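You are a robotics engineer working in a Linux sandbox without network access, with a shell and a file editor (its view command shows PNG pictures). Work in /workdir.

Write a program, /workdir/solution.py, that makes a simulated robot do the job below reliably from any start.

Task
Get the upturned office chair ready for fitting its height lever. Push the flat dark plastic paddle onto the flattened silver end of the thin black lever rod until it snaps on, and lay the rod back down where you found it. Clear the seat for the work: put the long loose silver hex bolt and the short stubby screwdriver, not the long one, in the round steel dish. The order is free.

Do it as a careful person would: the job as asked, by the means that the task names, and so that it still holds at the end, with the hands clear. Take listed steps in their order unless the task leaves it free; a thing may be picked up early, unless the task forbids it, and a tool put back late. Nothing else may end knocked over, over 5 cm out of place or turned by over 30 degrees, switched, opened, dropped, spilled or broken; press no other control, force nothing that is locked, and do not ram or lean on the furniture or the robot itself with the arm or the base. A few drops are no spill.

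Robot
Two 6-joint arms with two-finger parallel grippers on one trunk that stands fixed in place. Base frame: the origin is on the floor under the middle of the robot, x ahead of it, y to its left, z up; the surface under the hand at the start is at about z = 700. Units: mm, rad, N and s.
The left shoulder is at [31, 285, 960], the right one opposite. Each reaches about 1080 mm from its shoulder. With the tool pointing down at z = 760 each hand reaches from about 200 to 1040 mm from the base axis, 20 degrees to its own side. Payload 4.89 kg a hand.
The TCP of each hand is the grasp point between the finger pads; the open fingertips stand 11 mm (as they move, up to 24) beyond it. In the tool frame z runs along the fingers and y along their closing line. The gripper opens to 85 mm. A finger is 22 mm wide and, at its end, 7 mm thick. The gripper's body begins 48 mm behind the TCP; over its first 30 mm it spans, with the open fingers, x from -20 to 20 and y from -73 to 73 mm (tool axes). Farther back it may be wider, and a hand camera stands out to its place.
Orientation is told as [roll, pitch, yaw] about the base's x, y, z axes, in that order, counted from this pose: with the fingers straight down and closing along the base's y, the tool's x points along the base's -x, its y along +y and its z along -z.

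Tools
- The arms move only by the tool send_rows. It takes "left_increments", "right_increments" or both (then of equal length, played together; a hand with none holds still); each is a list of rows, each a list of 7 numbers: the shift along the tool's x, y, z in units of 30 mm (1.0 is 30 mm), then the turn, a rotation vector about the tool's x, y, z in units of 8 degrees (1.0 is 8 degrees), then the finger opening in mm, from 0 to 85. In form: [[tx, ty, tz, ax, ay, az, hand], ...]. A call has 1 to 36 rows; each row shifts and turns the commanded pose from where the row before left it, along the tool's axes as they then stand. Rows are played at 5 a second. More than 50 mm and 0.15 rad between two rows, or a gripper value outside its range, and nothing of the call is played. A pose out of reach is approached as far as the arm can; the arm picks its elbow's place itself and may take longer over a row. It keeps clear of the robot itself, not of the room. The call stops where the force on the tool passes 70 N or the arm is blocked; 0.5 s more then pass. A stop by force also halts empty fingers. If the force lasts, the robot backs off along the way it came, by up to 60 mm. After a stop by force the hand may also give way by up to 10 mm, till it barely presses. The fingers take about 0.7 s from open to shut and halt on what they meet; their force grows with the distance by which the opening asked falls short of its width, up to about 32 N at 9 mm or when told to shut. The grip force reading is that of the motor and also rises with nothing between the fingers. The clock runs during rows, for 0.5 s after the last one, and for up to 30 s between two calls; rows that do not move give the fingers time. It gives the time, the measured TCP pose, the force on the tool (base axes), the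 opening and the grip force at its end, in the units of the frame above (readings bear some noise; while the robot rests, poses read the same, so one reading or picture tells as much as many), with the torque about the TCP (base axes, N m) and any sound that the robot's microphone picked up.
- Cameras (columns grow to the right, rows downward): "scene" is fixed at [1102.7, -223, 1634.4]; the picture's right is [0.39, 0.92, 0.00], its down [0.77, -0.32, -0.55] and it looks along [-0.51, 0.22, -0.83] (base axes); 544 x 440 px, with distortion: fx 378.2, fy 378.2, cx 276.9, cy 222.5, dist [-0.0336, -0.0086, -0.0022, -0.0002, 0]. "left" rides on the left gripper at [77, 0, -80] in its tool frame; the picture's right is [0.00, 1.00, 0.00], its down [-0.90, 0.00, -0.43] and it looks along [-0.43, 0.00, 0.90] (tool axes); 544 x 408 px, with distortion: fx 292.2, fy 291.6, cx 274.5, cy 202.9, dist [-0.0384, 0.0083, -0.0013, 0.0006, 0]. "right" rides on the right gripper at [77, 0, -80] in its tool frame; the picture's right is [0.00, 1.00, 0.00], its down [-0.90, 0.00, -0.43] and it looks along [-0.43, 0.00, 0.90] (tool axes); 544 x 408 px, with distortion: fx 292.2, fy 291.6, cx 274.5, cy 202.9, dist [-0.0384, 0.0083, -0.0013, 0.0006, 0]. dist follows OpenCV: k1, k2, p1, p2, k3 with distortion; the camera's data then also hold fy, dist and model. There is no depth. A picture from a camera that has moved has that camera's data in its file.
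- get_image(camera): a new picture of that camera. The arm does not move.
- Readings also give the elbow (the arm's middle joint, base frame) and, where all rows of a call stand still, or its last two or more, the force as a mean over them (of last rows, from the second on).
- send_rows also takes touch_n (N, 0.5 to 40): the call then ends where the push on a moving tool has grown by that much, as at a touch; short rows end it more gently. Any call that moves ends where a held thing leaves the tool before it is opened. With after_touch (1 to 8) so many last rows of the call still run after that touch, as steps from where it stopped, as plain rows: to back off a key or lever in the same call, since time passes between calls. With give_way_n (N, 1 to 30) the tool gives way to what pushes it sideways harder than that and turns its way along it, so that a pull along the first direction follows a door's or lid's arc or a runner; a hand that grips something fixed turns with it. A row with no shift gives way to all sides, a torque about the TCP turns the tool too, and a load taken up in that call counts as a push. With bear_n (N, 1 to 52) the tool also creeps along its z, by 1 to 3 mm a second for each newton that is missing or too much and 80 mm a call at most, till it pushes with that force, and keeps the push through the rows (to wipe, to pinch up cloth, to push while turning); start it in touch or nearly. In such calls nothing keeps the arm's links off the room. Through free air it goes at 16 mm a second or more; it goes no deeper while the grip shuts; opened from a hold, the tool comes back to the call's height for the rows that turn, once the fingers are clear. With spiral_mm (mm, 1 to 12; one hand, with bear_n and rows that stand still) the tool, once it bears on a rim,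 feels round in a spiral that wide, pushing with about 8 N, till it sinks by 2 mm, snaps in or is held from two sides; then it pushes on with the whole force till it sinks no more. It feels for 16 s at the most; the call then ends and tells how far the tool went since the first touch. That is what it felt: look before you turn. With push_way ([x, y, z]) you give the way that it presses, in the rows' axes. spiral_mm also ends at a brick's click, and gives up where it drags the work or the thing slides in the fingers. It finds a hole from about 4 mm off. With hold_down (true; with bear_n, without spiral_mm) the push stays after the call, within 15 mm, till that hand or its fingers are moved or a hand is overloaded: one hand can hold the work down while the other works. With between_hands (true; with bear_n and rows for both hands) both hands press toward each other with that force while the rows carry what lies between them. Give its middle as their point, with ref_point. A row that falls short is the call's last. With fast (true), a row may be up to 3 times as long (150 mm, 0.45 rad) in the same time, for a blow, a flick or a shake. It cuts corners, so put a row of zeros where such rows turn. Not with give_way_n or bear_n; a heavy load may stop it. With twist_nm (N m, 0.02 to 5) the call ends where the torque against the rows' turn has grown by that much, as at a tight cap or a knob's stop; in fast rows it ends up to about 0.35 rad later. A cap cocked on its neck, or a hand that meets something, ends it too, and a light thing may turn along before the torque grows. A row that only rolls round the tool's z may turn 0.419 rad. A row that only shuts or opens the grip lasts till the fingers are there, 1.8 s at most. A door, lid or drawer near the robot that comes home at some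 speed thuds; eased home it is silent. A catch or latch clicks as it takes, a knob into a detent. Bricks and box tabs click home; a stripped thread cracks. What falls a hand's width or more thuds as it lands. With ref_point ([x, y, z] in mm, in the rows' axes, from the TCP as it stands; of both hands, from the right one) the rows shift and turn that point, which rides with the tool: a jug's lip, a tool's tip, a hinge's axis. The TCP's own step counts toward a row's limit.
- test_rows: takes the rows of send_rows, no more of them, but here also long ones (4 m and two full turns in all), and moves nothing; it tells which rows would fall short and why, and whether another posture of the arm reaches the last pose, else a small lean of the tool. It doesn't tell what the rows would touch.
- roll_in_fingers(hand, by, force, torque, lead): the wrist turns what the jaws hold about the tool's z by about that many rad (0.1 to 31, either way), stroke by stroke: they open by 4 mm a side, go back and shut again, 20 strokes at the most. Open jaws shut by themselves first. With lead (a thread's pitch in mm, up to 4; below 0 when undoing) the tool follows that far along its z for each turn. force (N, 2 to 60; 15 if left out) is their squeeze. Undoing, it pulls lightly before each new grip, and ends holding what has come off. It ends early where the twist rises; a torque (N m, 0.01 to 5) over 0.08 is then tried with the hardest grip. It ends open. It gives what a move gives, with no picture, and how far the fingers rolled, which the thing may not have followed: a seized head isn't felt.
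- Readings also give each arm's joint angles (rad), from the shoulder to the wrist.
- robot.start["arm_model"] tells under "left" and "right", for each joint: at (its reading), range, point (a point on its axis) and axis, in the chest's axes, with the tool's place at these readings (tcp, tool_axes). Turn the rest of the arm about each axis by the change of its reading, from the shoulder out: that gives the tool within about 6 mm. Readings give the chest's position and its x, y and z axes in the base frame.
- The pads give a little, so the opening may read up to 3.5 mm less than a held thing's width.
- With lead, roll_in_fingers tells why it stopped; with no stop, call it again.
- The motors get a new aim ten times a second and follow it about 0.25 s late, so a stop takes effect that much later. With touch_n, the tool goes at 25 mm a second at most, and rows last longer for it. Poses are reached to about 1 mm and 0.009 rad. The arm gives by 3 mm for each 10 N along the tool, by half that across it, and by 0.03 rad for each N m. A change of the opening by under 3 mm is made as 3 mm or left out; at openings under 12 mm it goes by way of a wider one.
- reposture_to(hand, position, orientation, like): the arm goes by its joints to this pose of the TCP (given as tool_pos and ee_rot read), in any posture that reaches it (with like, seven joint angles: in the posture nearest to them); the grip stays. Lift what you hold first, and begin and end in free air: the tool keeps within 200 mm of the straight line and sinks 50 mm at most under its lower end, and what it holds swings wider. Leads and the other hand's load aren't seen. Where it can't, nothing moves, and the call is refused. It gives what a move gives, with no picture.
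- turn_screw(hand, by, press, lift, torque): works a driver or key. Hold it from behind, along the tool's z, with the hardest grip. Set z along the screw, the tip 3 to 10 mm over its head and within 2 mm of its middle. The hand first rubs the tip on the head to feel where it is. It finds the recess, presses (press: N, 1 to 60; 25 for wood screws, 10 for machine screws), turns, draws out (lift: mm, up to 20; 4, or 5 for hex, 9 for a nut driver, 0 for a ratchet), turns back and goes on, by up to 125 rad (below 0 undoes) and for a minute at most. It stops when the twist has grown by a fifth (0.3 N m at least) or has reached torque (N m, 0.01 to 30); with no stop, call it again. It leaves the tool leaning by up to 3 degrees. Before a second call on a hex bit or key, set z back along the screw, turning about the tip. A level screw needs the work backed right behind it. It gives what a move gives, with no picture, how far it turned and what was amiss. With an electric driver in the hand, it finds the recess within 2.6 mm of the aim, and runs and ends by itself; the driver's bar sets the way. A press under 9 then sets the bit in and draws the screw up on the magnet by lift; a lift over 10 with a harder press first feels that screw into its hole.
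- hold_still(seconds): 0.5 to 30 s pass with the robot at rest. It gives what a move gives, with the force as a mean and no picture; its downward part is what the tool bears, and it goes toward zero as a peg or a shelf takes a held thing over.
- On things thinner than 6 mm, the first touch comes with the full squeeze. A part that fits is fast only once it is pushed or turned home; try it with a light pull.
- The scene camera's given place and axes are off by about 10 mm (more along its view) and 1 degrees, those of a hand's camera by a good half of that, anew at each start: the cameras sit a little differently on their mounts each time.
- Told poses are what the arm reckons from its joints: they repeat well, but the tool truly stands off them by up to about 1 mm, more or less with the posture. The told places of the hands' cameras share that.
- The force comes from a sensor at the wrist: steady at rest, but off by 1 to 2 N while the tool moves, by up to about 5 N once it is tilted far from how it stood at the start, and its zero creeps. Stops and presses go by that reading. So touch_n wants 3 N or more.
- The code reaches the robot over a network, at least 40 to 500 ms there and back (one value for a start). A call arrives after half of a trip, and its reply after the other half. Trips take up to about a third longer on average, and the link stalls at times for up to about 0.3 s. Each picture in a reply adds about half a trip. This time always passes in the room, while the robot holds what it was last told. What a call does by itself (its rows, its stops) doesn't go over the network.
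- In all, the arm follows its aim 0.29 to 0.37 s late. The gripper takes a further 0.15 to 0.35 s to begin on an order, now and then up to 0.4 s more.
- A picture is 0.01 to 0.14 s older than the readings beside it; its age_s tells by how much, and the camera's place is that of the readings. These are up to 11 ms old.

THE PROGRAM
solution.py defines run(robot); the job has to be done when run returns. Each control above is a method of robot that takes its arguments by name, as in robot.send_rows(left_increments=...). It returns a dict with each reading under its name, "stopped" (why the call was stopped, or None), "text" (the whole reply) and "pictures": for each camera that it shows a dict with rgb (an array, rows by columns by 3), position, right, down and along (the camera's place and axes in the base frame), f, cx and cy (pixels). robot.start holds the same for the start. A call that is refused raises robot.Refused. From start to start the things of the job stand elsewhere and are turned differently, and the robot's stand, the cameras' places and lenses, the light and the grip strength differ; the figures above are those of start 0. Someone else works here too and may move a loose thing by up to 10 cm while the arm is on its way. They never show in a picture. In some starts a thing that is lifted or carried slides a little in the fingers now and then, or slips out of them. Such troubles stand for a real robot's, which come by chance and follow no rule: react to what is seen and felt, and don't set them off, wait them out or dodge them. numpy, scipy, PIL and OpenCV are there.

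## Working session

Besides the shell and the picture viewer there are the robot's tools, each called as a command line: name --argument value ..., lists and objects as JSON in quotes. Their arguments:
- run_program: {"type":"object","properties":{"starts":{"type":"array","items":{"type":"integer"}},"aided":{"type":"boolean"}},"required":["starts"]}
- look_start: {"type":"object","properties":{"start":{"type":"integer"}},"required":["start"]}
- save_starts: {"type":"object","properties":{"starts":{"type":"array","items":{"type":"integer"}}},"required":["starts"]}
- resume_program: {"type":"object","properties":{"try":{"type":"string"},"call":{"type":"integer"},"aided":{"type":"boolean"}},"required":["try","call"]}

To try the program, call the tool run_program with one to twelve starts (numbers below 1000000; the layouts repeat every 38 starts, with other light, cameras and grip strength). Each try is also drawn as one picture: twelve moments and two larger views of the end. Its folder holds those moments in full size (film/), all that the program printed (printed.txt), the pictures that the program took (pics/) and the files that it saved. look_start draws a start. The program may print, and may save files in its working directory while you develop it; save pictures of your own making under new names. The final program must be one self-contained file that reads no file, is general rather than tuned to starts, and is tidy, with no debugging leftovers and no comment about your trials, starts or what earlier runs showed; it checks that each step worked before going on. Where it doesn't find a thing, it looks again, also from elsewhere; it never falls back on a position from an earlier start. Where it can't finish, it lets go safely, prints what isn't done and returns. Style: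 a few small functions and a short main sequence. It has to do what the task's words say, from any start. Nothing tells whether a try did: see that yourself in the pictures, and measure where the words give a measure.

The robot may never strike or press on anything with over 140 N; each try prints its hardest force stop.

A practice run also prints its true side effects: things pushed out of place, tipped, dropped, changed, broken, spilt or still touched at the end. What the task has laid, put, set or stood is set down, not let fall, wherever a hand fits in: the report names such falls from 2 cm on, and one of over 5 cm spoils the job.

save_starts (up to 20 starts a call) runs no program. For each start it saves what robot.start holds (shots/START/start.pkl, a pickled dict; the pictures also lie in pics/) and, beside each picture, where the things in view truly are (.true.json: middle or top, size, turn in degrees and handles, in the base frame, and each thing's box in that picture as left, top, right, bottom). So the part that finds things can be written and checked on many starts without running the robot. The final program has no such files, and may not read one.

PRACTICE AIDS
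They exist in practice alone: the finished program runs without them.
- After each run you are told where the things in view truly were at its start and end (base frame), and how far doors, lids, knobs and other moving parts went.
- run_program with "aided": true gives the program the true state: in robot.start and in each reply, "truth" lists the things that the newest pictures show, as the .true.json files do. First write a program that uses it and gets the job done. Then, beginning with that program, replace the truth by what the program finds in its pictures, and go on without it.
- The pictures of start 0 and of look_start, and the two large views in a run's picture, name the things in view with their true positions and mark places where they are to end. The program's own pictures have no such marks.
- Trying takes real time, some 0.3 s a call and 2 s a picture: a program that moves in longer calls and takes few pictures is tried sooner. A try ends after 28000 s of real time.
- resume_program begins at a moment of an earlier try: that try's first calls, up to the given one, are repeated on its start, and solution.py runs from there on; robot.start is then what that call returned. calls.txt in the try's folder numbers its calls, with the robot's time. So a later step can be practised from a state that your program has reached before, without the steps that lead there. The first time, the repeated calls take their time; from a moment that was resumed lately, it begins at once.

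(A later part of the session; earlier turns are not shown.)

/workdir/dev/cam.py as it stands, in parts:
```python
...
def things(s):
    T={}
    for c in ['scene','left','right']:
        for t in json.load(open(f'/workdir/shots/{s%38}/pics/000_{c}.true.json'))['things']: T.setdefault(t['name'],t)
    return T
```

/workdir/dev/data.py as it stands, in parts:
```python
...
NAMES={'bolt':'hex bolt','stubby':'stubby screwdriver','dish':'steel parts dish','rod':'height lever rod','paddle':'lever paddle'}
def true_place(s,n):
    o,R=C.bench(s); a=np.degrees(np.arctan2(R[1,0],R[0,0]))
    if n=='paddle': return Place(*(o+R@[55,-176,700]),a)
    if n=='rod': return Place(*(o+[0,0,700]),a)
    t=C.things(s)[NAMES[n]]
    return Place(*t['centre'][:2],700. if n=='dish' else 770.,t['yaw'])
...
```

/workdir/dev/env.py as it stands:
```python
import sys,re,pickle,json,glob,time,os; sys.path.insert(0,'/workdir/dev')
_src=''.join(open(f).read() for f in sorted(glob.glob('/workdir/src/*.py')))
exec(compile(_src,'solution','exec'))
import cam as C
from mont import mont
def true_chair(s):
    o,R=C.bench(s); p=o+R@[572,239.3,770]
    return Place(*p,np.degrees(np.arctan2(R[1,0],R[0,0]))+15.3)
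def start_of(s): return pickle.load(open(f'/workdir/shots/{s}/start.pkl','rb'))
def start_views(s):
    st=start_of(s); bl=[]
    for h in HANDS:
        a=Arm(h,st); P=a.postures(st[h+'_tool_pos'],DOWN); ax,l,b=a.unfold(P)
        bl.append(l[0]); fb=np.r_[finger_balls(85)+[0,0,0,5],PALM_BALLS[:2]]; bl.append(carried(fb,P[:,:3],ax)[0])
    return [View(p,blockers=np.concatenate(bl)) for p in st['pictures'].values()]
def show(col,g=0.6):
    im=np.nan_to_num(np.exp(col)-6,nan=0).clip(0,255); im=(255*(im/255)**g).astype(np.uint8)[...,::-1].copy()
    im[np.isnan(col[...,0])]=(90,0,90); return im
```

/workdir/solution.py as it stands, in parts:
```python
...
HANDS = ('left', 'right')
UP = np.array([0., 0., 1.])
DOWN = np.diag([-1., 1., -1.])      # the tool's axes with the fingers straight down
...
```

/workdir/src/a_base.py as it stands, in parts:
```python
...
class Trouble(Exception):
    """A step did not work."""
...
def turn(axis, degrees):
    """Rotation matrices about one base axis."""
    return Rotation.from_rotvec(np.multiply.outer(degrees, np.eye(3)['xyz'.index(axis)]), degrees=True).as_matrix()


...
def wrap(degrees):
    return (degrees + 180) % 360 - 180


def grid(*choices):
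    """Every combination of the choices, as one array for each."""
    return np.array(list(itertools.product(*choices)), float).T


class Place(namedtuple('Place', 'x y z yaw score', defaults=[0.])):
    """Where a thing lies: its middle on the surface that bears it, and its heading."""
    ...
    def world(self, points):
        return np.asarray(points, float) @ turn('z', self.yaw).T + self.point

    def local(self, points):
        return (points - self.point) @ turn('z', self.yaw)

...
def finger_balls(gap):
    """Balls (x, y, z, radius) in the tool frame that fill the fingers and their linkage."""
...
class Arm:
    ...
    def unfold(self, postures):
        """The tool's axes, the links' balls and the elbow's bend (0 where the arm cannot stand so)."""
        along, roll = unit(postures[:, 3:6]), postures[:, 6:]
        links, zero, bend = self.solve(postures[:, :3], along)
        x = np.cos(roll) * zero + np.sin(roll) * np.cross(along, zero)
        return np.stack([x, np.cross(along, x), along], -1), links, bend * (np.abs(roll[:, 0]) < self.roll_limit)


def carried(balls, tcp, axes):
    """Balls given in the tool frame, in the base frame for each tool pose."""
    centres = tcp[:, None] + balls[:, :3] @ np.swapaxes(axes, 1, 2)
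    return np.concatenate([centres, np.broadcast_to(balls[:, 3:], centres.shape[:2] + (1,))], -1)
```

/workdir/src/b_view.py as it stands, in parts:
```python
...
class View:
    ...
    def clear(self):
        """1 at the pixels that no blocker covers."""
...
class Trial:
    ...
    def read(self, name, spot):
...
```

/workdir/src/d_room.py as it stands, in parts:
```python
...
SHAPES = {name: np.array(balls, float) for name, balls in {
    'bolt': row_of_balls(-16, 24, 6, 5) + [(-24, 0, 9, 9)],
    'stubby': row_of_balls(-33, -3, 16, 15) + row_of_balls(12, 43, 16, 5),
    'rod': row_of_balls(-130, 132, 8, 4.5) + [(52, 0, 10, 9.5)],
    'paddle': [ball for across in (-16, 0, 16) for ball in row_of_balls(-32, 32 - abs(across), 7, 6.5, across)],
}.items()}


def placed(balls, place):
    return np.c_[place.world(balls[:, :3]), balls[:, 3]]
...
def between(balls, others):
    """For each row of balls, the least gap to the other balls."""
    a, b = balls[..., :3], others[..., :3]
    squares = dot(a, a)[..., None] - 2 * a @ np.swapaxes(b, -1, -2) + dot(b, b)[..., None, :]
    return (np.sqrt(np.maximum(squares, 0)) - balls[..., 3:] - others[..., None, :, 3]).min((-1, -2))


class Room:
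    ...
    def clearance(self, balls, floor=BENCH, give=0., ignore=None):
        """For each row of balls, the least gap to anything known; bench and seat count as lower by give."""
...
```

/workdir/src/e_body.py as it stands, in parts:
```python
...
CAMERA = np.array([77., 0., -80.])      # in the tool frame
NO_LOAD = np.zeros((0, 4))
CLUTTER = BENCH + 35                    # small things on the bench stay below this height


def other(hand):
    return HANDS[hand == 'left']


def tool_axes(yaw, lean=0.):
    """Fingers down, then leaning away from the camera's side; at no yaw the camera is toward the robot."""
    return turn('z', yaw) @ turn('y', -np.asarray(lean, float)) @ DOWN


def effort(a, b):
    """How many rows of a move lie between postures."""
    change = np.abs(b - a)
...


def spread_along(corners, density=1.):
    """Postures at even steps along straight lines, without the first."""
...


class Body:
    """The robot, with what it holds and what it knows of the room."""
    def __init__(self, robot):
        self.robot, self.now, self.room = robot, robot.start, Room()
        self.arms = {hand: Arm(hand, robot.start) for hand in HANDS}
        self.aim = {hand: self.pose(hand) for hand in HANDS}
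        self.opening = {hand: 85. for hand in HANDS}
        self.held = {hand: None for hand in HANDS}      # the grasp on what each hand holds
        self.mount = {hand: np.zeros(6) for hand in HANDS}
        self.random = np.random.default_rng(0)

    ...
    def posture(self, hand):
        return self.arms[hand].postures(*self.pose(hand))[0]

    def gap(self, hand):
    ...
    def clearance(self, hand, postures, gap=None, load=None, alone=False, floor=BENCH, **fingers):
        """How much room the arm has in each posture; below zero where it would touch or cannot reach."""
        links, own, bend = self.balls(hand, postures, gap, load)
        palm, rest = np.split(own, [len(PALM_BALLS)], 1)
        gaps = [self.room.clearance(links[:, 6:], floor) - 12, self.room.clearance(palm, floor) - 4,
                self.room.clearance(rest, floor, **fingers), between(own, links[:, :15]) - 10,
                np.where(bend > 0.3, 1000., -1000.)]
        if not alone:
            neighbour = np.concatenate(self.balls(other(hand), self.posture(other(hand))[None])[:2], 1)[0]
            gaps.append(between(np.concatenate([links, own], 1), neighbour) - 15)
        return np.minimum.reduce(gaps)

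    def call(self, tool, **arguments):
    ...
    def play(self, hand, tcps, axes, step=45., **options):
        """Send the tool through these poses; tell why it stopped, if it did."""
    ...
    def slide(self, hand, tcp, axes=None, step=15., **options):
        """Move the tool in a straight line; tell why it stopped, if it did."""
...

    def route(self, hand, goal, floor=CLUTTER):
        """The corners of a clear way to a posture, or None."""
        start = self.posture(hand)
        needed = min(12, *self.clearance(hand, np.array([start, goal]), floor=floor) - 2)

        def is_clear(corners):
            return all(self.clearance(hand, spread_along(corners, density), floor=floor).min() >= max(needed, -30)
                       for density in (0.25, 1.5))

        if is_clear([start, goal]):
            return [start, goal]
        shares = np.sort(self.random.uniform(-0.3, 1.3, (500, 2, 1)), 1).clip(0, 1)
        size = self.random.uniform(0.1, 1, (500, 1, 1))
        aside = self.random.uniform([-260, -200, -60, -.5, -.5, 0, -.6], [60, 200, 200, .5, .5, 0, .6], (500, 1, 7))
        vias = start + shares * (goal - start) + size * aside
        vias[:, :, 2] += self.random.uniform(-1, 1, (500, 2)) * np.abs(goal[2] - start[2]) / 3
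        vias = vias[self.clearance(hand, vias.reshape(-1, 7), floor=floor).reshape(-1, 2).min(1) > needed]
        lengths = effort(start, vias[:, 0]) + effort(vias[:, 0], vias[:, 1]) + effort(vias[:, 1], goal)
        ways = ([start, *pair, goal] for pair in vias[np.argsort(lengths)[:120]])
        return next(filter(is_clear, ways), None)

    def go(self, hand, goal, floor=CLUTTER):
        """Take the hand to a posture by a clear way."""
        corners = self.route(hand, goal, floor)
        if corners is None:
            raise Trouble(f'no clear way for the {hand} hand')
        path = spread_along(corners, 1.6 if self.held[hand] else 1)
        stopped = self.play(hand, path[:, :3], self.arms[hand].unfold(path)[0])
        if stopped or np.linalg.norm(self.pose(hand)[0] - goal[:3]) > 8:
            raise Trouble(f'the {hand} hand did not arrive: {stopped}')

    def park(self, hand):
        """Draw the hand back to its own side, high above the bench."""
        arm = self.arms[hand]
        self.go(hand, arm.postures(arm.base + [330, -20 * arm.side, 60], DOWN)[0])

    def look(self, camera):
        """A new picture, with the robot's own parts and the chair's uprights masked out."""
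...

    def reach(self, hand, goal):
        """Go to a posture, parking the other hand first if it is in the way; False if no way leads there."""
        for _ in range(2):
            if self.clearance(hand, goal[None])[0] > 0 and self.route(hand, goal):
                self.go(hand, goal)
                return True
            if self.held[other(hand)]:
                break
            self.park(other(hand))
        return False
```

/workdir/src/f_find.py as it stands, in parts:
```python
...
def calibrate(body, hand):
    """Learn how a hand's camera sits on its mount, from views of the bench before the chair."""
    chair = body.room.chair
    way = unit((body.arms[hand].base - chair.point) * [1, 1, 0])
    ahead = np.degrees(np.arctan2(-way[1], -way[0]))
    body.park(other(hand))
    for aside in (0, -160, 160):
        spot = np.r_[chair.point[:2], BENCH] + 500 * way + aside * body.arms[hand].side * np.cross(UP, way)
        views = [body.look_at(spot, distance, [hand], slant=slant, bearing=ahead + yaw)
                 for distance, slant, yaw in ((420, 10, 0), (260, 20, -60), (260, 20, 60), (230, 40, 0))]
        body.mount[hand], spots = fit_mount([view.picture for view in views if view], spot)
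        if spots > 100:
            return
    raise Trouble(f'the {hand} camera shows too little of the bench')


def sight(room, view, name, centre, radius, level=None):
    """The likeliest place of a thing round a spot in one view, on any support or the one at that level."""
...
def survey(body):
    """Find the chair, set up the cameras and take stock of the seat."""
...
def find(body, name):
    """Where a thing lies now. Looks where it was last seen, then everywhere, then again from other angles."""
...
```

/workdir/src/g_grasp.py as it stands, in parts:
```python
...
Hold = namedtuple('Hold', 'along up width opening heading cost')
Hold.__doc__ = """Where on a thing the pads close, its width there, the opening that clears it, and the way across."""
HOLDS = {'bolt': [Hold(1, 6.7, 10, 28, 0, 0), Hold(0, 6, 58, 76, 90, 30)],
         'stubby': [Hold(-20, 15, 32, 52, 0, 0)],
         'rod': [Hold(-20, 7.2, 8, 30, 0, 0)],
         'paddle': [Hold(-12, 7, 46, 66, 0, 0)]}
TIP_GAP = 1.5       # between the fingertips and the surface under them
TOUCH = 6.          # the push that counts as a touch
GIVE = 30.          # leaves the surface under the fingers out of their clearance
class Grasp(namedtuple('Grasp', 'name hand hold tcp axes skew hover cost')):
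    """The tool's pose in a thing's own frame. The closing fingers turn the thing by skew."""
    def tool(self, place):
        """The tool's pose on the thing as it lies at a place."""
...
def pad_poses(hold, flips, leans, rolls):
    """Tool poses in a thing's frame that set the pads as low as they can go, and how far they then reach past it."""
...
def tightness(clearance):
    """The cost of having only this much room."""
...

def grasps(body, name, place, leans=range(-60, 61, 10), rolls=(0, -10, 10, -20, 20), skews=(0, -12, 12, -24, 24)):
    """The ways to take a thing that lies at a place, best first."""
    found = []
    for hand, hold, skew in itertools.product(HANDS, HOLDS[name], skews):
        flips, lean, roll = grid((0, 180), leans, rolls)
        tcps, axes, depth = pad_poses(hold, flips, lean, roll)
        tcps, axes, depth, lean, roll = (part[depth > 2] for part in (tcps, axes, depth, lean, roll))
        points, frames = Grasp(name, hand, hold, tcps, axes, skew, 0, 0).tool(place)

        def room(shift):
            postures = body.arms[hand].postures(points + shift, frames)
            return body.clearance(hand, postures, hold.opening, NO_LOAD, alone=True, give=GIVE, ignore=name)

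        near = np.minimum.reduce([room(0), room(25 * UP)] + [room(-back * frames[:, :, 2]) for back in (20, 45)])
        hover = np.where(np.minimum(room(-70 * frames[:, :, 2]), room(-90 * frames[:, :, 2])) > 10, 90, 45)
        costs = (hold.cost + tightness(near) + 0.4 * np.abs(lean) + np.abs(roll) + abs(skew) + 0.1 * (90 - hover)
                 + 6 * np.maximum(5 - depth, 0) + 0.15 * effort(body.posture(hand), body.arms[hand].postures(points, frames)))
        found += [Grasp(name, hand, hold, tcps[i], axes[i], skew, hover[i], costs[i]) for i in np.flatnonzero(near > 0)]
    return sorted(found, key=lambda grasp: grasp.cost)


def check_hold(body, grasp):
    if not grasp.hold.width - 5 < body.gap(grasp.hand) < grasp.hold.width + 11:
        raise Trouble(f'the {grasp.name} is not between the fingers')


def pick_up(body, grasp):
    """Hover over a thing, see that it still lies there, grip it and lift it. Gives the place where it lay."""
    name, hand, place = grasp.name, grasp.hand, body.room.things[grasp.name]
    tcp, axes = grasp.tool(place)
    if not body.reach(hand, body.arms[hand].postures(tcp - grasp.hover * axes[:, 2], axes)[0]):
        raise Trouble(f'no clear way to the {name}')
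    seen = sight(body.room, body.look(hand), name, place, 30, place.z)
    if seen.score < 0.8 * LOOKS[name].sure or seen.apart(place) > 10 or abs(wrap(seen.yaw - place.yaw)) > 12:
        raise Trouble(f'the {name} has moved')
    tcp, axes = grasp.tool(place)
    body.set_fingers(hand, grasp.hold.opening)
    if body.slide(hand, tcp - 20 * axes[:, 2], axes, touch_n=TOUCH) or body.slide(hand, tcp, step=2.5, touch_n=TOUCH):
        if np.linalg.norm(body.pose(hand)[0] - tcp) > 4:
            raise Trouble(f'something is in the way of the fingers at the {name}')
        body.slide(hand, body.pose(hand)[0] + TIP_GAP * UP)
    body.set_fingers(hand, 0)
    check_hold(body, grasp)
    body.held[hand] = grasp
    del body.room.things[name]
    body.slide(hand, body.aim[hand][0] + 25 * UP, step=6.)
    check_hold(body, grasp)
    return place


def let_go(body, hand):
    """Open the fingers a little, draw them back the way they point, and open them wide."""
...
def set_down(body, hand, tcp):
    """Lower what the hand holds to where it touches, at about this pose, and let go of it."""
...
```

```bash
cd /workdir && cat > src/h_task.py <<'E'


# ---------------------------------------------------------------- clearing the seat

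def berth(body, grasp):
    """The best tool pose for setting a gripped thing down in the dish, or None."""
    dish, arm = body.room.things['dish'], body.arms[grasp.hand]
    yaws, easing, along, across = grid(range(-180, 180, 15), (0, .3, .6, 1), (-10, 0, 10), (0, -16, 16, -32, 32))
    slope = np.cross(grasp.axes[:, 2], -UP)
    frames = turn('z', yaws) @ Rotation.from_rotvec(np.outer(easing, slope)).as_matrix() @ grasp.axes
    balls = carried(np.r_[grasp.load, finger_balls(grasp.hold.width)], np.zeros((len(yaws), 3)), frames)
    middle = frames @ (([0, 0, grasp.hold.up] - grasp.tcp) @ grasp.axes)
    tcps = dish.point + np.einsum('nij,nj->ni', turn('z', yaws), np.c_[along, across, 0 * yaws]) - middle
    tcps[:, 2] = dish.z + 2 - (balls[..., 2] - balls[..., 3]).min(1)
    drop = tcps[:, 2] + middle[:, 2] - dish.z - 2 - grasp.hold.up
    room = np.minimum.reduce([body.clearance(grasp.hand, arm.postures(tcps + up * UP, frames), grasp.hold.width + 14,
                                             grasp.load, alone=True, give=GIVE, ignore=grasp.name)
                              for up in (0, 25, OVER_DISH)])
    empty = all(dish.apart(body.room.things.get(name, (0, 0))) > 70 for name in FOR_THE_DISH)
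    costs = (tightness(room) + np.where(drop < 13, 3 * np.maximum(drop, 0), np.inf) + empty * 0.8 * (32 - np.abs(across))
             + 0.3 * effort(body.posture(grasp.hand), arm.postures(tcps, frames)))
    best = np.argmin(costs)
    return (tcps[best], frames[best]) if np.isfinite(costs[best]) else None


OVER_DISH = 65.


def into_dish(body, name):
    """Take a loose thing to the dish and set it down there."""
    if 'dish' not in body.room.things:
        find(body, 'dish')
    options = grasps(body, name, find(body, name))
    grasp = next((grasp for grasp in options[:60] if berth(body, grasp)), None)
    if grasp is None:
        raise Trouble(f'no hand can take the {name} to the dish')
    hand = grasp.hand
    pick_up(body, grasp)
    for _ in range(4):
        dish, pose = body.room.things['dish'], berth(body, grasp)
        if pose is None or not body.reach(hand, body.arms[hand].postures(pose[0] + OVER_DISH * UP, pose[1])[0]):
            raise Trouble(f'no clear way to the dish with the {name}')
        seen = sight(body.room, body.look(hand), 'dish', dish, 120)
        if seen.score < 0.6 * LOOKS['dish'].sure:
            find(body, 'dish')
        elif seen.apart(dish) > 8:
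            body.room.things['dish'] = seen
        else:
            return set_down(body, hand, pose[0])
    raise Trouble('the dish does not stay in sight')


# ---------------------------------------------------------------- fitting the paddle

ROD_TIP = np.array([-136., 0., 2.6])        # on the rod as it lies, sloping down to its blade
ROD_SLOPE = 2.3
MOUTH = np.array([38.5, 0., 7.])            # of the paddle's socket
SOCKET = 41.                                # how deep the blade goes in
PUSH = 22.


def fitting_pose(grasp, site, depth=0.):
    """A hand's pose with the rod level and its tip at the site, or with the paddle pushed so deep onto it."""
    if grasp.name == 'rod':
        level = turn('y', ROD_SLOPE)
        tcp, axes = level @ (grasp.tcp - ROD_TIP), level @ grasp.axes
    else:
        tcp, axes = grasp.tcp - MOUTH + [depth, 0, 0], grasp.axes
    return site.world(tcp), turn('z', site.yaw) @ axes


def plan_fitting(body, rod, paddle):
    """A grasp for the rod, one for the paddle, and a site over the bench at which both arms have room."""
    along, across, up, swing = grid((30, 70), (0, -60, 60), (30, 60), (0, -20, 20, -45, 45, -70, 70))
    sites = [Place(*point, rod.yaw + yaw) for point, yaw in zip(rod.world(np.c_[along, across, up]), swing)]
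    effort_of_site = 0.05 * (along + np.abs(across)) + 0.3 * (up + np.abs(swing))

    def stances(grasp, poses):
        postures = body.arms[grasp.hand].postures(*map(np.array, zip(*poses)))
        links, own, _ = body.balls(grasp.hand, postures, grasp.hold.opening, NO_LOAD)
        room = body.clearance(grasp.hand, postures, grasp.hold.opening, grasp.load, alone=True)
        return np.concatenate([links, own], 1), room

    rod_grasps = grasps(body, 'rod', rod, (-30, -15, 0, 15, 30), [0], [0])
    paddle_grasps = grasps(body, 'paddle', paddle, (-35, -20, 0, 20, 35), [0], [0])
    known, body.room.things = body.room.things, {'dish': body.room.things['dish']} if 'dish' in body.room.things else {}
    rods = [(grasp, *stances(grasp, [fitting_pose(grasp, site) for site in sites])) for grasp in rod_grasps]
    paddles = [(grasp, *stances(grasp, [fitting_pose(grasp, site, SOCKET) for site in sites]),
                stances(grasp, [fitting_pose(grasp, site, -25) for site in sites])[1]) for grasp in paddle_grasps]
    body.room.things = known
    plans = []
    for (first, balls, room), (second, other_balls, room_in, room_out) in itertools.product(rods, paddles):
        if first.hand != second.hand:
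            tcp, axes = second.tool(paddle)
            picking = stances(second, [(tcp - back * axes[:, 2], axes) for back in (0, second.hover)])[0]
            apart = np.minimum(between(balls, other_balls), between(balls, np.concatenate(picking))) - 15
            costs = (first.cost + second.cost + effort_of_site + tightness(apart)
                     + tightness(np.minimum.reduce([room, room_in, room_out])))
            plans.append((costs.min(), first, second, sites[costs.argmin()]))
    plans = [plan for plan in plans if np.isfinite(plan[0])]
    if not plans:
        raise Trouble('there is no room to fit the paddle')
    return min(plans, key=lambda plan: plan[0])[1:]


def push_home(body, grasp, site):
    """Feel the paddle onto the blade and push until it snaps on."""
    hand, way = grasp.hand, turn('z', site.yaw)[:, 0]
    tcp, axes = fitting_pose(grasp, site, -8)
    body.slide(hand, tcp, axes, step=6., touch_n=TOUCH)
    body.slide(hand, tcp + (SOCKET + 18) * way, step=1.8, touch_n=TOUCH / 1.5)
    for _ in range(4):
        if 'snap' in body.now['text']:
            break
        check_hold(body, grasp)
        if (body.pose(hand)[0] - tcp) @ way > SOCKET + 16:
            break
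        body.slide(hand, body.pose(hand)[0] - 2 * way)
        body.play(hand, *([part] * 10 for part in body.aim[hand]),
                  bear_n=PUSH, spiral_mm=4, push_way=(way @ body.aim[hand][1]).tolist())
        body.aim = {hand: body.pose(hand) for hand in HANDS}
    return 'snap' in body.now['text']


def holds_fast(body, hand, way):
    """Ease off the push, then try the joint with a light pull."""
    for _ in range(24):
        body.slide(hand, body.aim[hand][0] - 1.2 * way)
        pull = (np.array(body.now[hand + '_force']) - body.now[other(hand) + '_force']) @ way / 2
        if 'pop' in body.now['text']:
            return False
        if pull > 4:
            body.slide(hand, body.aim[hand][0] + 2.4 * way)
            return True
    return False


def fit_paddle(body):
    """Hold the rod in one hand and push the paddle onto it with the other; the first hand keeps the lever."""
    rod, paddle = find(body, 'rod'), find(body, 'paddle')
    first, second, site = plan_fitting(body, rod, paddle)
    way = turn('z', site.yaw)[:, 0]
    for grasp in (first, second):
        pick_up(body, grasp)
        if not body.reach(grasp.hand, body.arms[grasp.hand].postures(*fitting_pose(grasp, site, -25))[0]):
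            raise Trouble(f'no clear way for the {grasp.name}')
    if not (push_home(body, second, site) and holds_fast(body, second.hand, way)):
        body.slide(second.hand, *fitting_pose(second, site, -25), step=3.)
        raise Trouble('the paddle did not snap on')
    body.held[first.hand] = first._replace(name='lever')
    let_go(body, second.hand)
    del body.room.things['paddle']
    body.park(second.hand)


def make_lever(body):
    fit_paddle(body)
    hand = next(hand for hand in HANDS if body.held[hand])
    lay(body, hand, body.found['rod'])


# ---------------------------------------------------------------- the job

def recover(body):
    """After a mishap: put back what the hands still hold, and draw them clear."""
    body.call('hold_still', seconds=0.5)
    for hand in sorted(HANDS, key=lambda hand: not body.held[hand] or body.held[hand].name != 'paddle'):
        grasp = body.held[hand]
        if grasp and body.gap(hand) > grasp.hold.width - 5:
            lay(body, hand, body.source[hand])
        elif body.opening[hand] < 85:
            let_go(body, hand)


def persist(body, step, *arguments, tries=6):
    for _ in range(tries):
        try:
            step(body, *arguments)
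            return True
        except Trouble as trouble:
            print(trouble)
            recover(body)
    return False


def run(robot):
    body = Body(robot)
    survey(body)
    for name in FOR_THE_DISH:
        persist(body, into_dish, name)
    persist(body, make_lever)
    for hand in HANDS:
        body.park(hand)
E
python3 - <<'E'
s=open('/workdir/src/g_grasp.py').read()
s=s.replace("""    body.held[hand] = grasp
    del body.room.things[name]
""","""    body.held[hand], body.source[hand] = grasp, body.room.things.pop(name)
    body.found.setdefault(name, place)
""").replace("""    check_hold(body, grasp)
    return place
""","""    check_hold(body, grasp)
""").replace(" Gives the place where it lay.","")
s=s.replace("""         'paddle': [Hold(-12, 7, 46, 66, 0, 0)]}
""","""         'paddle': [Hold(-12, 7, 46, 66, 0, 0)]}
HOLDS['lever'] = HOLDS['rod']
""")
s+='''

def lay(body, hand, place):
    """Lay what the hand holds at a place."""
    tcp, axes = body.held[hand].tool(place)
    if not body.reach(hand, body.arms[hand].postures(tcp + 30 * UP, axes)[0]):
        raise Trouble(f'no clear way to lay the {body.held[hand].name} down')
    set_down(body, hand, tcp)
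'''
open('/workdir/src/g_grasp.py','w').write(s)
s=open('/workdir/src/d_room.py').read()
s=s.replace("""}.items()}
""","""}.items()}
FITTED = -134.      # the paddle's middle from the rod's, once it is on
SHAPES['lever'] = np.r_[SHAPES['rod'], SHAPES['paddle'] + [FITTED, 0, 0, 0]]
""")
open('/workdir/src/d_room.py','w').write(s)
s=open('/workdir/src/e_body.py').read()
s=s.replace("        self.mount = {","        self.source, self.found = {}, {}                # where each hand took its load; where things first lay\n        self.mount = {")
a=s.index("    def route(self"); b=s.index("        if is_clear([start, goal]):")
s=s[:a]+'''    def route(self, hand, goal):
        """The corners of a clear way to a posture, or None."""
        start = self.posture(hand)
        own = self.balls(hand, np.array([start, goal]))[1]
        needed = min(12, *self.clearance(hand, np.array([start, goal])) - 2)
        floor = min(CLUTTER, np.min(own[..., 2] - own[..., 3]) - needed - 8)

        def is_clear(corners):
            return all(self.clearance(hand, spread_along(corners, density), floor=floor).min() >= max(needed, -30)
                       for density in (0.25, 1.5))

'''+s[b:]
a=s.index("    def go(self"); b=s.index("        if corners is None:")
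s=s[:a]+'''    def go(self, hand, goal):
        """Take the hand to a posture by a clear way."""
        corners = self.route(hand, goal)
'''+s[b:]
open('/workdir/src/e_body.py','w').write(s)
E
cat > dev/fake.py <<'E'
"""kinematic stand-in with true perception, for planning checks"""
exec(open('/workdir/dev/data.py').read())
class Fake:
    Refused=RuntimeError
    def __init__(s,st):
        s.start=st; s.now={k:v for k,v in st.items() if k not in('pictures',)}; s.n=0; s.rows=0; s.body=None; s.worst=99
    def hold_still(s,**k): return s.now
    def send_rows(s,**k):
        s.n+=1; s.now=dict(s.now); s.now['stopped']=None; s.now['text']=''
        for h in HANDS:
            rows=k.get(h+'_increments')
            if not rows: continue
            p=np.array(s.now[h+'_tool_pos'],float); R=Rotation.from_euler('xyz',s.now[h+'_ee_rot']).as_matrix()@DOWN
            for r in rows:
                r=np.array(r); assert np.linalg.norm(r[:3])*30<=50 and np.radians(np.linalg.norm(r[3:6])*8)<=0.15
                p=p+R@r[:3]*30; R=R@Rotation.from_rotvec(r[3:6]*8,degrees=True).as_matrix(); s.rows+=1
            s.now[h+'_tool_pos']=p; s.now[h+'_ee_rot']=Rotation.from_matrix(R@DOWN.T).as_euler('xyz')
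            if rows[-1][6]>0: s.now[h+'_finger_gap']=rows[-1][6]
            else: s.now[h+'_finger_gap']=s.width[h]
        return s.now
def simulate(s,moved=None,verbose=True):
    st=start_of(s); f=Fake(st); f.width={}; b=Body(f); T={n:true_place(s,n)._replace(score=1) for n in NAMES}
    if moved: T.update(moved)
    G=globals(); notes=[]
    b.look=lambda cam:True
    G['sight']=lambda room,view,name,c,r,level=None:T[name]
    orig=G.setdefault('_orig',{k:G[k] for k in('pick_up','set_down','plan_fitting')})
    def pk(body,g):
        f.width[g.hand]=g.hold.width; z=g.axes[:,2]
        notes.append(f'{g.name}:{g.hand[0]} tilt{np.degrees(np.arccos(-z[2])):.0f} roll{np.degrees(np.arcsin(g.axes[2,1])):.0f} sk{g.skew} hd{g.hold.heading} hv{g.hover} c{g.cost:.0f}')
        orig['pick_up'](body,g)
    def sd(body,hand,tcp): body.slide(hand,tcp); let_go(body,hand)
    def pf(body,r,p):
        a,c,site=orig['plan_fitting'](body,r,p); notes.append('site'+str(np.r_[r.local(site.point),site.yaw-r.yaw].round())); return a,c,site
    def ph(body,g,site): body.slide(g.hand,*fitting_pose(g,site,SOCKET)); return True
    G.update(pick_up=pk,set_down=sd,plan_fitting=pf,push_home=ph,holds_fast=lambda *a:True)
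    for hand, arm in b.arms.items(): b.go(hand, arm.postures([430, -230 * arm.side, 1150], tool_axes(10 * arm.side, 35))[0])
    b.room.chair=true_chair(s); b.room.things=dict(T); t0=time.time()
    for step,a in ((into_dish,['bolt']),(into_dish,['stubby']),(make_lever,[])):
        try: step(b,*a)
        except Trouble as e:
            notes.append('FAIL '+str(e))
            try: recover(b)
            except Trouble as e: notes.append('FAIL2 '+str(e))
    try:
        for h in HANDS: b.park(h)
    except Trouble as e: notes.append('FAIL '+str(e))
    if verbose: print(s,' | '.join(notes),f'{f.n}c {f.rows}r {time.time()-t0:.0f}s',flush=True)
    return notes
if __name__=='__main__':
    for s in map(int,sys.argv[1:]): simulate(s)
E
export OMP_NUM_THREADS=1; (python3 dev/fake.py $(seq 0 18) > /tmp/a.txt 2>&1 & python3 dev/fake.py $(seq 19 37) > /tmp/b.txt 2>&1; wait); cat /tmp/a.txt /tmp/b.txt | sed 's/ roll-\?0//g; s/ sk0//g; s/ hd0//g; s/ hv90//g'
```

```text
0 bolt:l tilt30 c78 | stubby:r tilt40 c17 | site[ 30. -60.  30.  20.] | rod:l tilt0 c3 | paddle:r tilt0 c1 55c 476r 5s
1 bolt:l tilt30 c23 | stubby:l tilt30 c12 | site[30.  0. 30. 45.] | rod:l tilt0 c7 | paddle:r tilt0 c2 55c 453r 4s
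2 bolt:l tilt30 c21 | stubby:l tilt40 c17 | site[30.  0. 30.  0.] | rod:l tilt15 c19 | paddle:r tilt0 c2 55c 450r 5s
3 bolt:l tilt0 hv45 c6 | stubby:l tilt30 c15 | site[30.  0. 30.  0.] | rod:l tilt30 c20 | paddle:r tilt0 c2 54c 420r 5s
4 bolt:l tilt30 c21 | stubby:l tilt30 c15 | site[30.  0. 30.  0.] | rod:l tilt30 c20 | paddle:r tilt0 c2 56c 487r 5s
5 bolt:l tilt30 c42 | FAIL no hand can take the stubby to the dish | site[30.  0. 30.  0.] | rod:l tilt30 c21 | paddle:r tilt0 c0 44c 375r 4s
6 bolt:l tilt30 c22 | stubby:r tilt22 roll-10 hv45 c25 | site[30.  0. 30. 20.] | rod:l tilt0 c3 | paddle:r tilt0 c1 57c 514r 5s
7 bolt:l tilt10 hv45 c16 | stubby:l tilt40 c17 | site[30.  0. 30.  0.] | rod:l tilt30 c18 | paddle:r tilt0 c2 54c 367r 5s
8 bolt:l tilt30 c21 | stubby:l tilt31 roll-10 c23 | site[ 30. -60.  30.   0.] | rod:l tilt15 c18 | paddle:r tilt0 c2 55c 429r 4s
9 bolt:r tilt30 c22 | stubby:r tilt30 hv45 c19 | site[70.  0. 30.  0.] | rod:r tilt0 c3 | paddle:l tilt0 c2 56c 524r 5s
10 bolt:l tilt30 c22 | stubby:l tilt40 c17 | site[30.  0. 30. 45.] | rod:l tilt0 c5 | paddle:r tilt0 c0 54c 439r 5s
11 bolt:l tilt30 c22 | stubby:l tilt31 roll-10 c40 | site[30.  0. 30.  0.] | rod:l tilt30 c18 | paddle:r tilt0 c2 55c 425r 5s
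12 bolt:l tilt30 c22 | stubby:l tilt30 c15 | site[30.  0. 30. 45.] | rod:l tilt0 c6 | paddle:r tilt0 c2 56c 499r 5s
13 bolt:l tilt30 c23 | stubby:l tilt40 c19 | site[30.  0. 30. 45.] | rod:l tilt0 c5 | paddle:r tilt0 c1 54c 438r 5s
14 bolt:l tilt30 c21 | stubby:l tilt40 c17 | site[30.  0. 30.  0.] | rod:l tilt0 c7 | paddle:r tilt20 c19 54c 428r 5s
15 bolt:l tilt40 sk24 hd90 c103 | stubby:r tilt51 roll10 c34 | site[30.  0. 30.  0.] | rod:l tilt15 c15 | paddle:r tilt0 c0 55c 472r 5s
16 bolt:l tilt0 hv45 c11 | stubby:l tilt30 c14 | site[ 30. -60.  30.   0.] | rod:l tilt15 c62 | paddle:r tilt35 c23 56c 462r 5s
17 bolt:l tilt30 c23 | stubby:l tilt30 c15 | site[ 30. -60.  30.   0.] | rod:l tilt15 c62 | paddle:r tilt35 c23 54c 455r 4s
18 bolt:l tilt30 hd90 c56 | stubby:l tilt41 roll-10 sk24 c51 | site[30.  0. 30. 45.] | rod:l tilt0 c7 | paddle:r tilt0 c2 55c 454r 5s
19 bolt:l tilt10 hv45 c21 | stubby:l tilt20 roll20 sk-12 hv45 c38 | site[30.  0. 30.  0.] | rod:l tilt15 c19 | paddle:r tilt0 c2 56c 464r 5s
20 bolt:l tilt30 hd90 c55 | stubby:r tilt30 c15 | site[30.  0. 30. 45.] | rod:l tilt0 c3 | paddle:r tilt0 c3 57c 511r 4s
21 bolt:l tilt10 hv45 c18 | stubby:r tilt41 roll-10 c29 | FAIL no clear way to the dish with the stubby | site[30.  0. 30. 45.] | rod:l tilt0 c3 | paddle:r tilt0 c2 58c 480r 4s
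22 bolt:r tilt40 c32 | stubby:l tilt30 c15 | site[30.  0. 30.  0.] | rod:l tilt15 c17 | paddle:r tilt0 c2 56c 484r 5s
23 bolt:l tilt30 c20 | stubby:r tilt51 roll-10 c33 | site[30.  0. 30. 45.] | rod:l tilt0 c3 | paddle:r tilt0 c4 56c 504r 4s
24 bolt:l tilt10 hv45 c18 | stubby:r tilt40 c20 | site[30.  0. 30.  0.] | rod:l tilt15 c15 | paddle:r tilt0 c2 56c 497r 5s
25 bolt:l tilt30 c22 | stubby:l tilt41 roll-10 sk12 c41 | site[30.  0. 30.  0.] | rod:l tilt15 c19 | paddle:r tilt0 c2 56c 504r 5s
26 bolt:r tilt40 sk-24 c61 | stubby:r tilt50 c27 | site[70. -0. 30.  0.] | rod:r tilt0 c3 | paddle:l tilt0 c2 60c 604r 7s
27 bolt:l tilt50 sk12 c50 | stubby:l tilt20 roll-20 hv45 c26 | site[ 30. -60.  30.   0.] | rod:l tilt15 c66 | paddle:r tilt35 c23 56c 485r 4s
28 bolt:l tilt10 hv45 c19 | stubby:r tilt41 roll10 c27 | site[30.  0. 30.  0.] | rod:l tilt15 c15 | paddle:r tilt0 c3 57c 513r 5s
29 bolt:l tilt30 c23 | stubby:l tilt40 c23 | site[30.  0. 30. 45.] | rod:l tilt0 c1 | paddle:r tilt0 c2 55c 463r 4s
30 bolt:l tilt40 hd90 c65 | stubby:l tilt10 roll-10 hv45 c15 | site[30.  0. 30. 45.] | rod:l tilt0 c1 | paddle:r tilt0 c2 55c 447r 4s
31 bolt:r tilt30 c21 | stubby:l tilt30 hv45 c19 | site[30.  0. 30.  0.] | rod:l tilt15 c14 | paddle:r tilt0 c2 55c 445r 4s
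32 bolt:r tilt40 c26 | stubby:l tilt30 c15 | site[30.  0. 30.  0.] | rod:l tilt0 c1 | paddle:r tilt20 c18 56c 486r 5s
33 bolt:l tilt20 hv45 c25 | stubby:l tilt51 roll-10 sk12 c44 | site[30.  0. 30.  0.] | rod:l tilt30 c18 | paddle:r tilt0 c2 54c 401r 5s
34 bolt:l tilt10 hv45 c17 | stubby:r tilt31 roll10 c25 | site[30.  0. 30.  0.] | rod:l tilt15 c15 | paddle:r tilt0 c4 56c 519r 5s
35 bolt:r tilt40 c29 | FAIL no clear way for the left hand | FAIL2 no clear way for the left hand | FAIL no clear way for the left hand | FAIL2 no clear way for the left hand | FAIL no clear way for the left hand | FAIL2 no clear way for the left hand | FAIL no clear way for the left hand 9c 91r 15s
36 bolt:l tilt30 c23 | stubby:l tilt30 c15 | site[30.  0. 30. 45.] | rod:l tilt0 c6 | paddle:r tilt0 c2 55c 468r 5s
37 bolt:l tilt40 sk24 c50 | stubby:l tilt30 c15 | site[30.  0. 30. 45.] | rod:l tilt0 c3 | paddle:r tilt0 c1 54c 414r 4s
```

```bash
cd /workdir && cat > dev/t3.py <<'E'
exec(open('/workdir/dev/fake.py').read().split("if __name__")[0])
def setup(s):
    st=start_of(s); f=Fake(st); f.width={}; b=Body(f); T={n:true_place(s,n)._replace(score=1) for n in NAMES}
    for hand, arm in b.arms.items(): b.go(hand, arm.postures([430, -230 * arm.side, 1150], tool_axes(10 * arm.side, 35))[0])
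    b.room.chair=true_chair(s); b.room.things=dict(T); return b,T
def desc(g): return f'{g.name}:{g.hand[0]} tilt{np.degrees(np.arccos(-g.axes[2,2])):.0f} roll{np.degrees(np.arcsin(g.axes[2,1])):.0f} camz{g.axes[2,0]:.2f} sk{g.skew} hd{g.hold.heading} hv{g.hover} c{g.cost:.0f}'
if __name__=='__main__':
  for s,n in ((5,'stubby'),(21,'stubby'),(0,'bolt'),(15,'bolt')):
    b,T=setup(s); G=grasps(b,n,T[n]); print(s,len(G))
    for g in G[:5]: print('  ',desc(g),berth(b,g) is not None)
  b,T=setup(35); print([b.clearance(h,b.posture(h)[None]) for h in HANDS])
  arm=b.arms['left']; goal=arm.postures(arm.base + [330, -20 * arm.side, 60], DOWN); print(b.clearance('left',goal),b.clearance('left',goal,alone=True))
  print(b.clearance('left',spread_along([b.posture('left'),goal[0]])))
E
python3 dev/t3.py
```

```text
5 0
21 53
   stubby:r tilt41 roll-10 camz-0.63 sk0 hd0 hv90 c29 True
   stubby:r tilt41 roll10 camz0.63 sk0 hd0 hv90 c30 True
   stubby:r tilt51 roll10 camz0.75 sk0 hd0 hv90 c34 True
   stubby:r tilt50 roll0 camz0.77 sk-12 hd0 hv90 c36 True
   stubby:r tilt61 roll10 camz0.85 sk0 hd0 hv90 c38 True
0 41
   bolt:l tilt30 roll0 camz-0.50 sk0 hd0 hv90 c78 True
   bolt:r tilt30 roll0 camz-0.50 sk0 hd0 hv90 c79 True
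   bolt:r tilt30 roll0 camz0.50 sk0 hd0 hv90 c79 True
   bolt:l tilt30 roll0 camz0.50 sk0 hd0 hv90 c79 True
   bolt:l tilt40 roll0 camz-0.64 sk0 hd0 hv90 c82 True
15 8
   bolt:l tilt40 roll0 camz0.64 sk24 hd90 hv90 c105 True
   bolt:l tilt30 roll0 camz-0.50 sk24 hd90 hv90 c110 True
   bolt:l tilt50 roll0 camz0.77 sk24 hd90 hv90 c111 True
   bolt:l tilt30 roll0 camz0.50 sk24 hd90 hv90 c111 True
   bolt:l tilt40 roll0 camz-0.64 sk24 hd90 hv90 c115 True
[array([176.31]), array([176.29])]
[144.51] [144.51]
[177.55 176.94 173.76 170.   165.83 161.41 156.93 152.54 148.37 144.51]
```

```bash
cd /workdir && cat > dev/t4.py <<'E'
exec(open('/workdir/dev/t3.py').read().split("if __name__")[0])
for s,n in ((5,'stubby'),(15,'bolt'),(0,'bolt')):
    b,T=setup(s); ch=b.room.chair; print(s,n,'in chair frame',ch.local(T[n].point),wrap(T[n].yaw-ch.yaw))
    for opening in ((52,40) if n=='stubby' else (28,18)):
        HOLDS[n][0]=HOLDS[n][0]._replace(opening=opening)
        G=grasps(b,n,T[n],leans=range(-70,71,5),rolls=range(-30,31,5),skews=(0,-12,12,-24,24,-36,36)); print(' ',opening,len(G))
        for g in G[:4]: print('    ',desc(g),berth(b,g) is not None)
E
python3 dev/t4.py
```

```text
Traceback (most recent call last):
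  File "/workdir/dev/t4.py", line 1, in <module>
    exec(open('/workdir/dev/t3.py').read().split("if __name__")[0])
    ~~~~^^^^^^^^^^^^^^^^^^^^^^^^^^^^^^^^^^^^^^^^^^^^^^^^^^^^^^^^^^^
  File "<string>", line 1
    exec(open('/workdir/dev/fake.py').read().split("
                                                   ^
SyntaxError: unterminated string literal (detected at line 1)
```

```bash
cd /workdir && python3 - <<'E'
s=open('dev/fake.py').read()
a=s.index("if __name__")
open('dev/fakelib.py','w').write(s[:a]+'''
def setup(s):
    st=start_of(s); f=Fake(st); f.width={}; b=Body(f); T={n:true_place(s,n)._replace(score=1) for n in NAMES}
    for hand, arm in b.arms.items(): b.go(hand, arm.postures([430, -230 * arm.side, 1150], tool_axes(10 * arm.side, 35))[0])
    b.room.chair=true_chair(s); b.room.things=dict(T); return b,T
def desc(g): return f'{g.name}:{g.hand[0]} tilt{np.degrees(np.arccos(-g.axes[2,2])):.0f} roll{np.degrees(np.arcsin(g.axes[2,1])):.0f} camz{g.axes[2,0]:.2f} sk{g.skew} hd{g.hold.heading} hv{g.hover} c{g.cost:.0f}'
''')
open('dev/fake.py','w').write("exec(open('/workdir/dev/fakelib.py').read())\n"+s[a:])
E
sed -i "1s/.*/exec(open('\/workdir\/dev\/fakelib.py').read())/" dev/t4.py; python3 dev/t4.py
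```

```text
5 stubby in chair frame [ -60.21 -174.6     0.  ] -117.3
  52 3
     stubby:l tilt44 roll-20 camz0.60 sk36 hd0 hv90 c90 True
     stubby:l tilt48 roll-20 camz0.66 sk36 hd0 hv90 c95 True
     stubby:l tilt44 roll20 camz-0.60 sk36 hd0 hv90 c138 True
  40 5
     stubby:l tilt44 roll-20 camz0.60 sk36 hd0 hv90 c85 True
     stubby:l tilt48 roll-20 camz0.66 sk36 hd0 hv90 c88 True
     stubby:l tilt53 roll-20 camz0.72 sk36 hd0 hv90 c94 True
     stubby:l tilt57 roll-20 camz0.77 sk36 hd0 hv90 c121 True
15 bolt in chair frame [-84.52  20.74   0.  ] -127.3
  28 25
     bolt:l tilt50 roll0 camz0.77 sk-36 hd0 hv90 c80 True
     bolt:l tilt55 roll0 camz0.82 sk-36 hd0 hv90 c100 True
     bolt:l tilt30 roll0 camz-0.50 sk36 hd90 hv90 c104 True
     bolt:l tilt30 roll0 camz0.50 sk36 hd90 hv90 c104 True
  18 25
     bolt:l tilt50 roll0 camz0.77 sk-36 hd0 hv90 c76 True
     bolt:l tilt55 roll0 camz0.82 sk-36 hd0 hv90 c97 True
     bolt:l tilt30 roll0 camz-0.50 sk36 hd90 hv90 c104 True
     bolt:l tilt30 roll0 camz0.50 sk36 hd90 hv90 c104 True
0 bolt in chair frame [-96.41  75.83   0.  ] -10.300000000000011
  28 165
     bolt:l tilt30 roll0 camz-0.50 sk0 hd0 hv90 c78 True
     bolt:r tilt30 roll0 camz-0.50 sk0 hd0 hv90 c79 True
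     bolt:r tilt30 roll0 camz0.50 sk0 hd0 hv90 c79 True
     bolt:l tilt35 roll0 camz-0.57 sk0 hd0 hv90 c79 True
  18 227
     bolt:l tilt30 roll0 camz-0.50 sk0 hd0 hv90 c75 True
     bolt:r tilt30 roll0 camz-0.50 sk0 hd0 hv90 c75 True
     bolt:r tilt30 roll0 camz0.50 sk0 hd0 hv90 c76 True
     bolt:l tilt35 roll0 camz-0.57 sk0 hd0 hv90 c76 True
```

```bash
cd /workdir && python3 - <<'E'
s=open('src/g_grasp.py').read()
a=s.index("HOLDS = {"); b=s.index("HOLDS['lever']")
s=s[:a]+'''HOLDS = {'bolt': [Hold(1, 6.7, 10, 28, 0, 0), Hold(-8, 7.3, 10, 28, 0, 8), Hold(11, 6, 10, 28, 0, 8),
                  Hold(1, 6.7, 10, 20, 0, 12), Hold(0, 6, 58, 76, 90, 30), Hold(0, 6, 58, 70, 90, 40)],
         'stubby': [Hold(-20, 15, 32, 52, 0, 0), Hold(-14, 15, 32, 43, 0, 12), Hold(27, 13, 5, 21, 0, 25)],
         'rod': [Hold(-20, 7.2, 8, 30, 0, 0)],
         'paddle': [Hold(-12, 7, 46, 66, 0, 0)]}
'''+s[b:]
a=s.index("def grasps("); b=s.index("def pick_up")
s=s[:a]+'''def grasps(body, name, place, leans=range(-60, 61, 10), rolls=range(-40, 41, 10), skews=range(-36, 37, 12)):
    """The ways to take a thing that lies at a place, best first."""
    found = []
    for hand, hold, skew in itertools.product(HANDS, HOLDS[name], skews):
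        hold = hold._replace(opening=min(hold.opening + 0.3 * abs(skew), 85))
        flips, lean, roll = grid((0, 180), leans, rolls)
        tcps, axes, depth = pad_poses(hold, flips, lean, roll)
        points, frames = Grasp(name, hand, hold, tcps, axes, skew, 0, 0).tool(place)
        postures = body.arms[hand].postures(points, frames)
        usable = np.flatnonzero((depth > 2) & (body.arms[hand].unfold(postures)[2] > STRETCHED))

        def room(back, up=0):
            moved = body.arms[hand].postures((points - back * frames[:, :, 2] + up * UP)[usable], frames[usable])
            return body.clearance(hand, moved, hold.opening, NO_LOAD, alone=True, give=GIVE, ignore=name)

        if len(usable):
            near = np.minimum.reduce([room(0), room(0, 25), room(20), room(45)])
            hovers = np.where(np.minimum(room(70), room(90)) > 10, 90, 45)
            costs = (0.4 * np.abs(lean) + np.abs(roll) + 6 * np.maximum(5 - depth, 0)
                     + 0.15 * effort(body.posture(hand), postures))[usable]
            costs += hold.cost + abs(skew) + tightness(near) + 0.1 * (90 - hovers)
            found += [Grasp(name, hand, hold, tcps[i], axes[i], skew, hover, cost)
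                      for i, hover, cost in zip(usable, hovers, costs) if np.isfinite(cost)]
    return sorted(found, key=lambda grasp: grasp.cost)


def grips(body, grasp):
    """Whether the fingers stand as far apart as the thing would keep them."""
    return max(grasp.hold.width - 5, 1.2) < body.gap(grasp.hand) < grasp.hold.opening - 3


def check_hold(body, grasp):
    if not grips(body, grasp):
        raise Trouble(f'the {grasp.name} is not between the fingers')


'''+s[b:]
s=s.replace('''    tcp, axes = grasp.tool(place)
    if not body.reach(hand, body.arms[hand].postures(tcp - grasp.hover''','''    tcp, axes = grasp.tool(place)
    if not body.held[other(hand)]:
        body.park(other(hand))
    if not body.reach(hand, body.arms[hand].postures(tcp - grasp.hover''')
open('src/g_grasp.py','w').write(s)
s=open('src/h_task.py').read()
s=s.replace("if grasp and body.gap(hand) > grasp.hold.width - 5:","if grasp and grips(body, grasp):")
open('src/h_task.py','w').write(s)
s=open('src/e_body.py').read()
s=s.replace("np.where(bend > 0.3, 1000., -1000.)","np.where(bend > STRETCHED, 1000., -1000.)")
s=s.replace("NO_LOAD = np.zeros((0, 4))\n","NO_LOAD = np.zeros((0, 4))\nSTRETCHED = 0.3                         # the least bend of an elbow\n")
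a=s.index("        shares = np.sort("); b=s.index("    def go(self")
s=s[:a]+'''        for boldness in (1, 1.5, 2):
            shares = np.sort(self.random.uniform(-0.3, 1.3, (600, 2, 1)), 1).clip(0, 1)
            aside = self.random.uniform([-260, -200, -60, -.5, -.5, 0, -.6], [60, 200, 200, .5, .5, 0, .6], (600, 2, 7))
            aside[:300, 1] = aside[:300, 0]
            vias = start + shares * (goal - start) + self.random.uniform(0.1, boldness, (600, 1, 1)) * aside
            vias = vias[self.clearance(hand, vias.reshape(-1, 7), floor=floor).reshape(-1, 2).min(1) > needed]
            lengths = effort(start, vias[:, 0]) + effort(vias[:, 0], vias[:, 1]) + effort(vias[:, 1], goal)
            for pair in vias[np.argsort(lengths)[:120]]:
                if is_clear([start, *pair, goal]):
                    return [start, *pair, goal]
        return None

'''+s[b:]
s=s.replace('''    def go(self, hand, goal):
        """Take the hand to a posture by a clear way."""
        corners = self.route(hand, goal)
''','''    def go(self, hand, goal, corners=None):
        """Take the hand to a posture by a clear way."""
        corners = corners or self.route(hand, goal)
''')
s=s.replace('''        self.go(hand, arm.postures(arm.base + [330, -20 * arm.side, 60], DOWN)[0])''','''        goal = arm.postures(arm.base + [320, -40 * arm.side, 220], DOWN)[0]
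        if effort(self.posture(hand), goal) > 1:
            self.go(hand, goal)''')
a=s.index("    def reach(self")
s=s[:a]+'''    def reach(self, hand, goal):
        """Go to a posture, having parked the other hand unless it holds something; False if no way leads there."""
        if not self.held[other(hand)]:
            self.park(other(hand))
        corners = self.route(hand, goal) if self.clearance(hand, goal[None])[0] > 0 else None
        if corners:
            self.go(hand, goal, corners)
        return bool(corners)
'''
open('src/e_body.py','w').write(s)
s=open('src/g_grasp.py').read()
s=s.replace('''    if not body.held[other(hand)]:
        body.park(other(hand))
''','')
open('src/g_grasp.py','w').write(s)
s=open('src/f_find.py').read()
s=s.replace("    body.park(other(hand))\n","")
open('src/f_find.py','w').write(s)
E
export OMP_NUM_THREADS=1; (python3 dev/fake.py $(seq 0 18) > /tmp/a.txt 2>&1 & python3 dev/fake.py $(seq 19 37) > /tmp/b.txt 2>&1; wait); cat /tmp/a.txt /tmp/b.txt | sed 's/ roll-\?0//g; s/ sk0//g; s/ hd0//g; s/ hv90//g' | grep -E "FAIL|Error|c[4-9][0-9]|c1[0-9][0-9]"
```

```text
0 bolt:l tilt60 sk24 c61 | stubby:r tilt40 c17 | site[ 30. -60.  30.  20.] | rod:l tilt0 c3 | paddle:r tilt0 c1 56c 512r 6s
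5 bolt:l tilt30 c38 | stubby:l tilt44 roll-20 sk36 c89 | site[30.  0. 30.  0.] | rod:l tilt30 c20 | paddle:r tilt0 c3 54c 462r 6s
15 bolt:l tilt50 sk-36 c91 | stubby:r tilt51 roll10 c35 | site[30.  0. 30.  0.] | rod:l tilt15 c16 | paddle:r tilt0 c0 56c 527r 5s
16 bolt:l tilt0 hv45 c11 | stubby:l tilt30 c14 | site[ 30. -60.  30.   0.] | rod:l tilt15 c62 | paddle:r tilt35 c23 56c 480r 5s
17 bolt:l tilt30 c23 | stubby:l tilt30 c15 | site[ 30. -60.  30.   0.] | rod:l tilt15 c62 | paddle:r tilt35 c23 54c 473r 4s
18 bolt:l tilt30 hd90 c56 | stubby:l tilt41 roll-10 sk24 c51 | site[30.  0. 30. 45.] | rod:l tilt0 c7 | paddle:r tilt0 c3 55c 469r 4s
20 bolt:l tilt30 hd90 c55 | stubby:r tilt30 c16 | site[30.  0. 30. 45.] | rod:l tilt0 c3 | paddle:r tilt0 c0 58c 573r 7s
25 bolt:l tilt30 c22 | stubby:l tilt41 roll-10 sk12 c43 | site[30.  0. 30.  0.] | rod:l tilt15 c19 | paddle:r tilt0 c2 57c 565r 7s
26 bolt:r tilt40 sk-24 c61 | stubby:r tilt50 c27 | site[70. -0. 30.  0.] | rod:r tilt0 c1 | paddle:l tilt0 c4 57c 533r 7s
27 bolt:l tilt50 sk12 c50 | stubby:l tilt20 roll-20 hv45 c26 | site[ 30. -60.  30.   0.] | rod:l tilt15 c66 | paddle:r tilt35 c23 56c 503r 4s
30 bolt:l tilt40 hd90 c65 | stubby:l tilt10 roll-10 hv45 c15 | site[30.  0. 30. 45.] | rod:l tilt0 c1 | paddle:r tilt0 c3 55c 462r 5s
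33 bolt:l tilt20 hv45 c25 | stubby:l tilt51 roll-10 sk12 c44 | site[30.  0. 30.  0.] | rod:l tilt30 c18 | paddle:r tilt0 c3 54c 421r 5s
37 bolt:l tilt40 sk24 c50 | stubby:l tilt30 c15 | site[30.  0. 30. 45.] | rod:l tilt0 c4 | paddle:r tilt0 c3 54c 438r 4s
```

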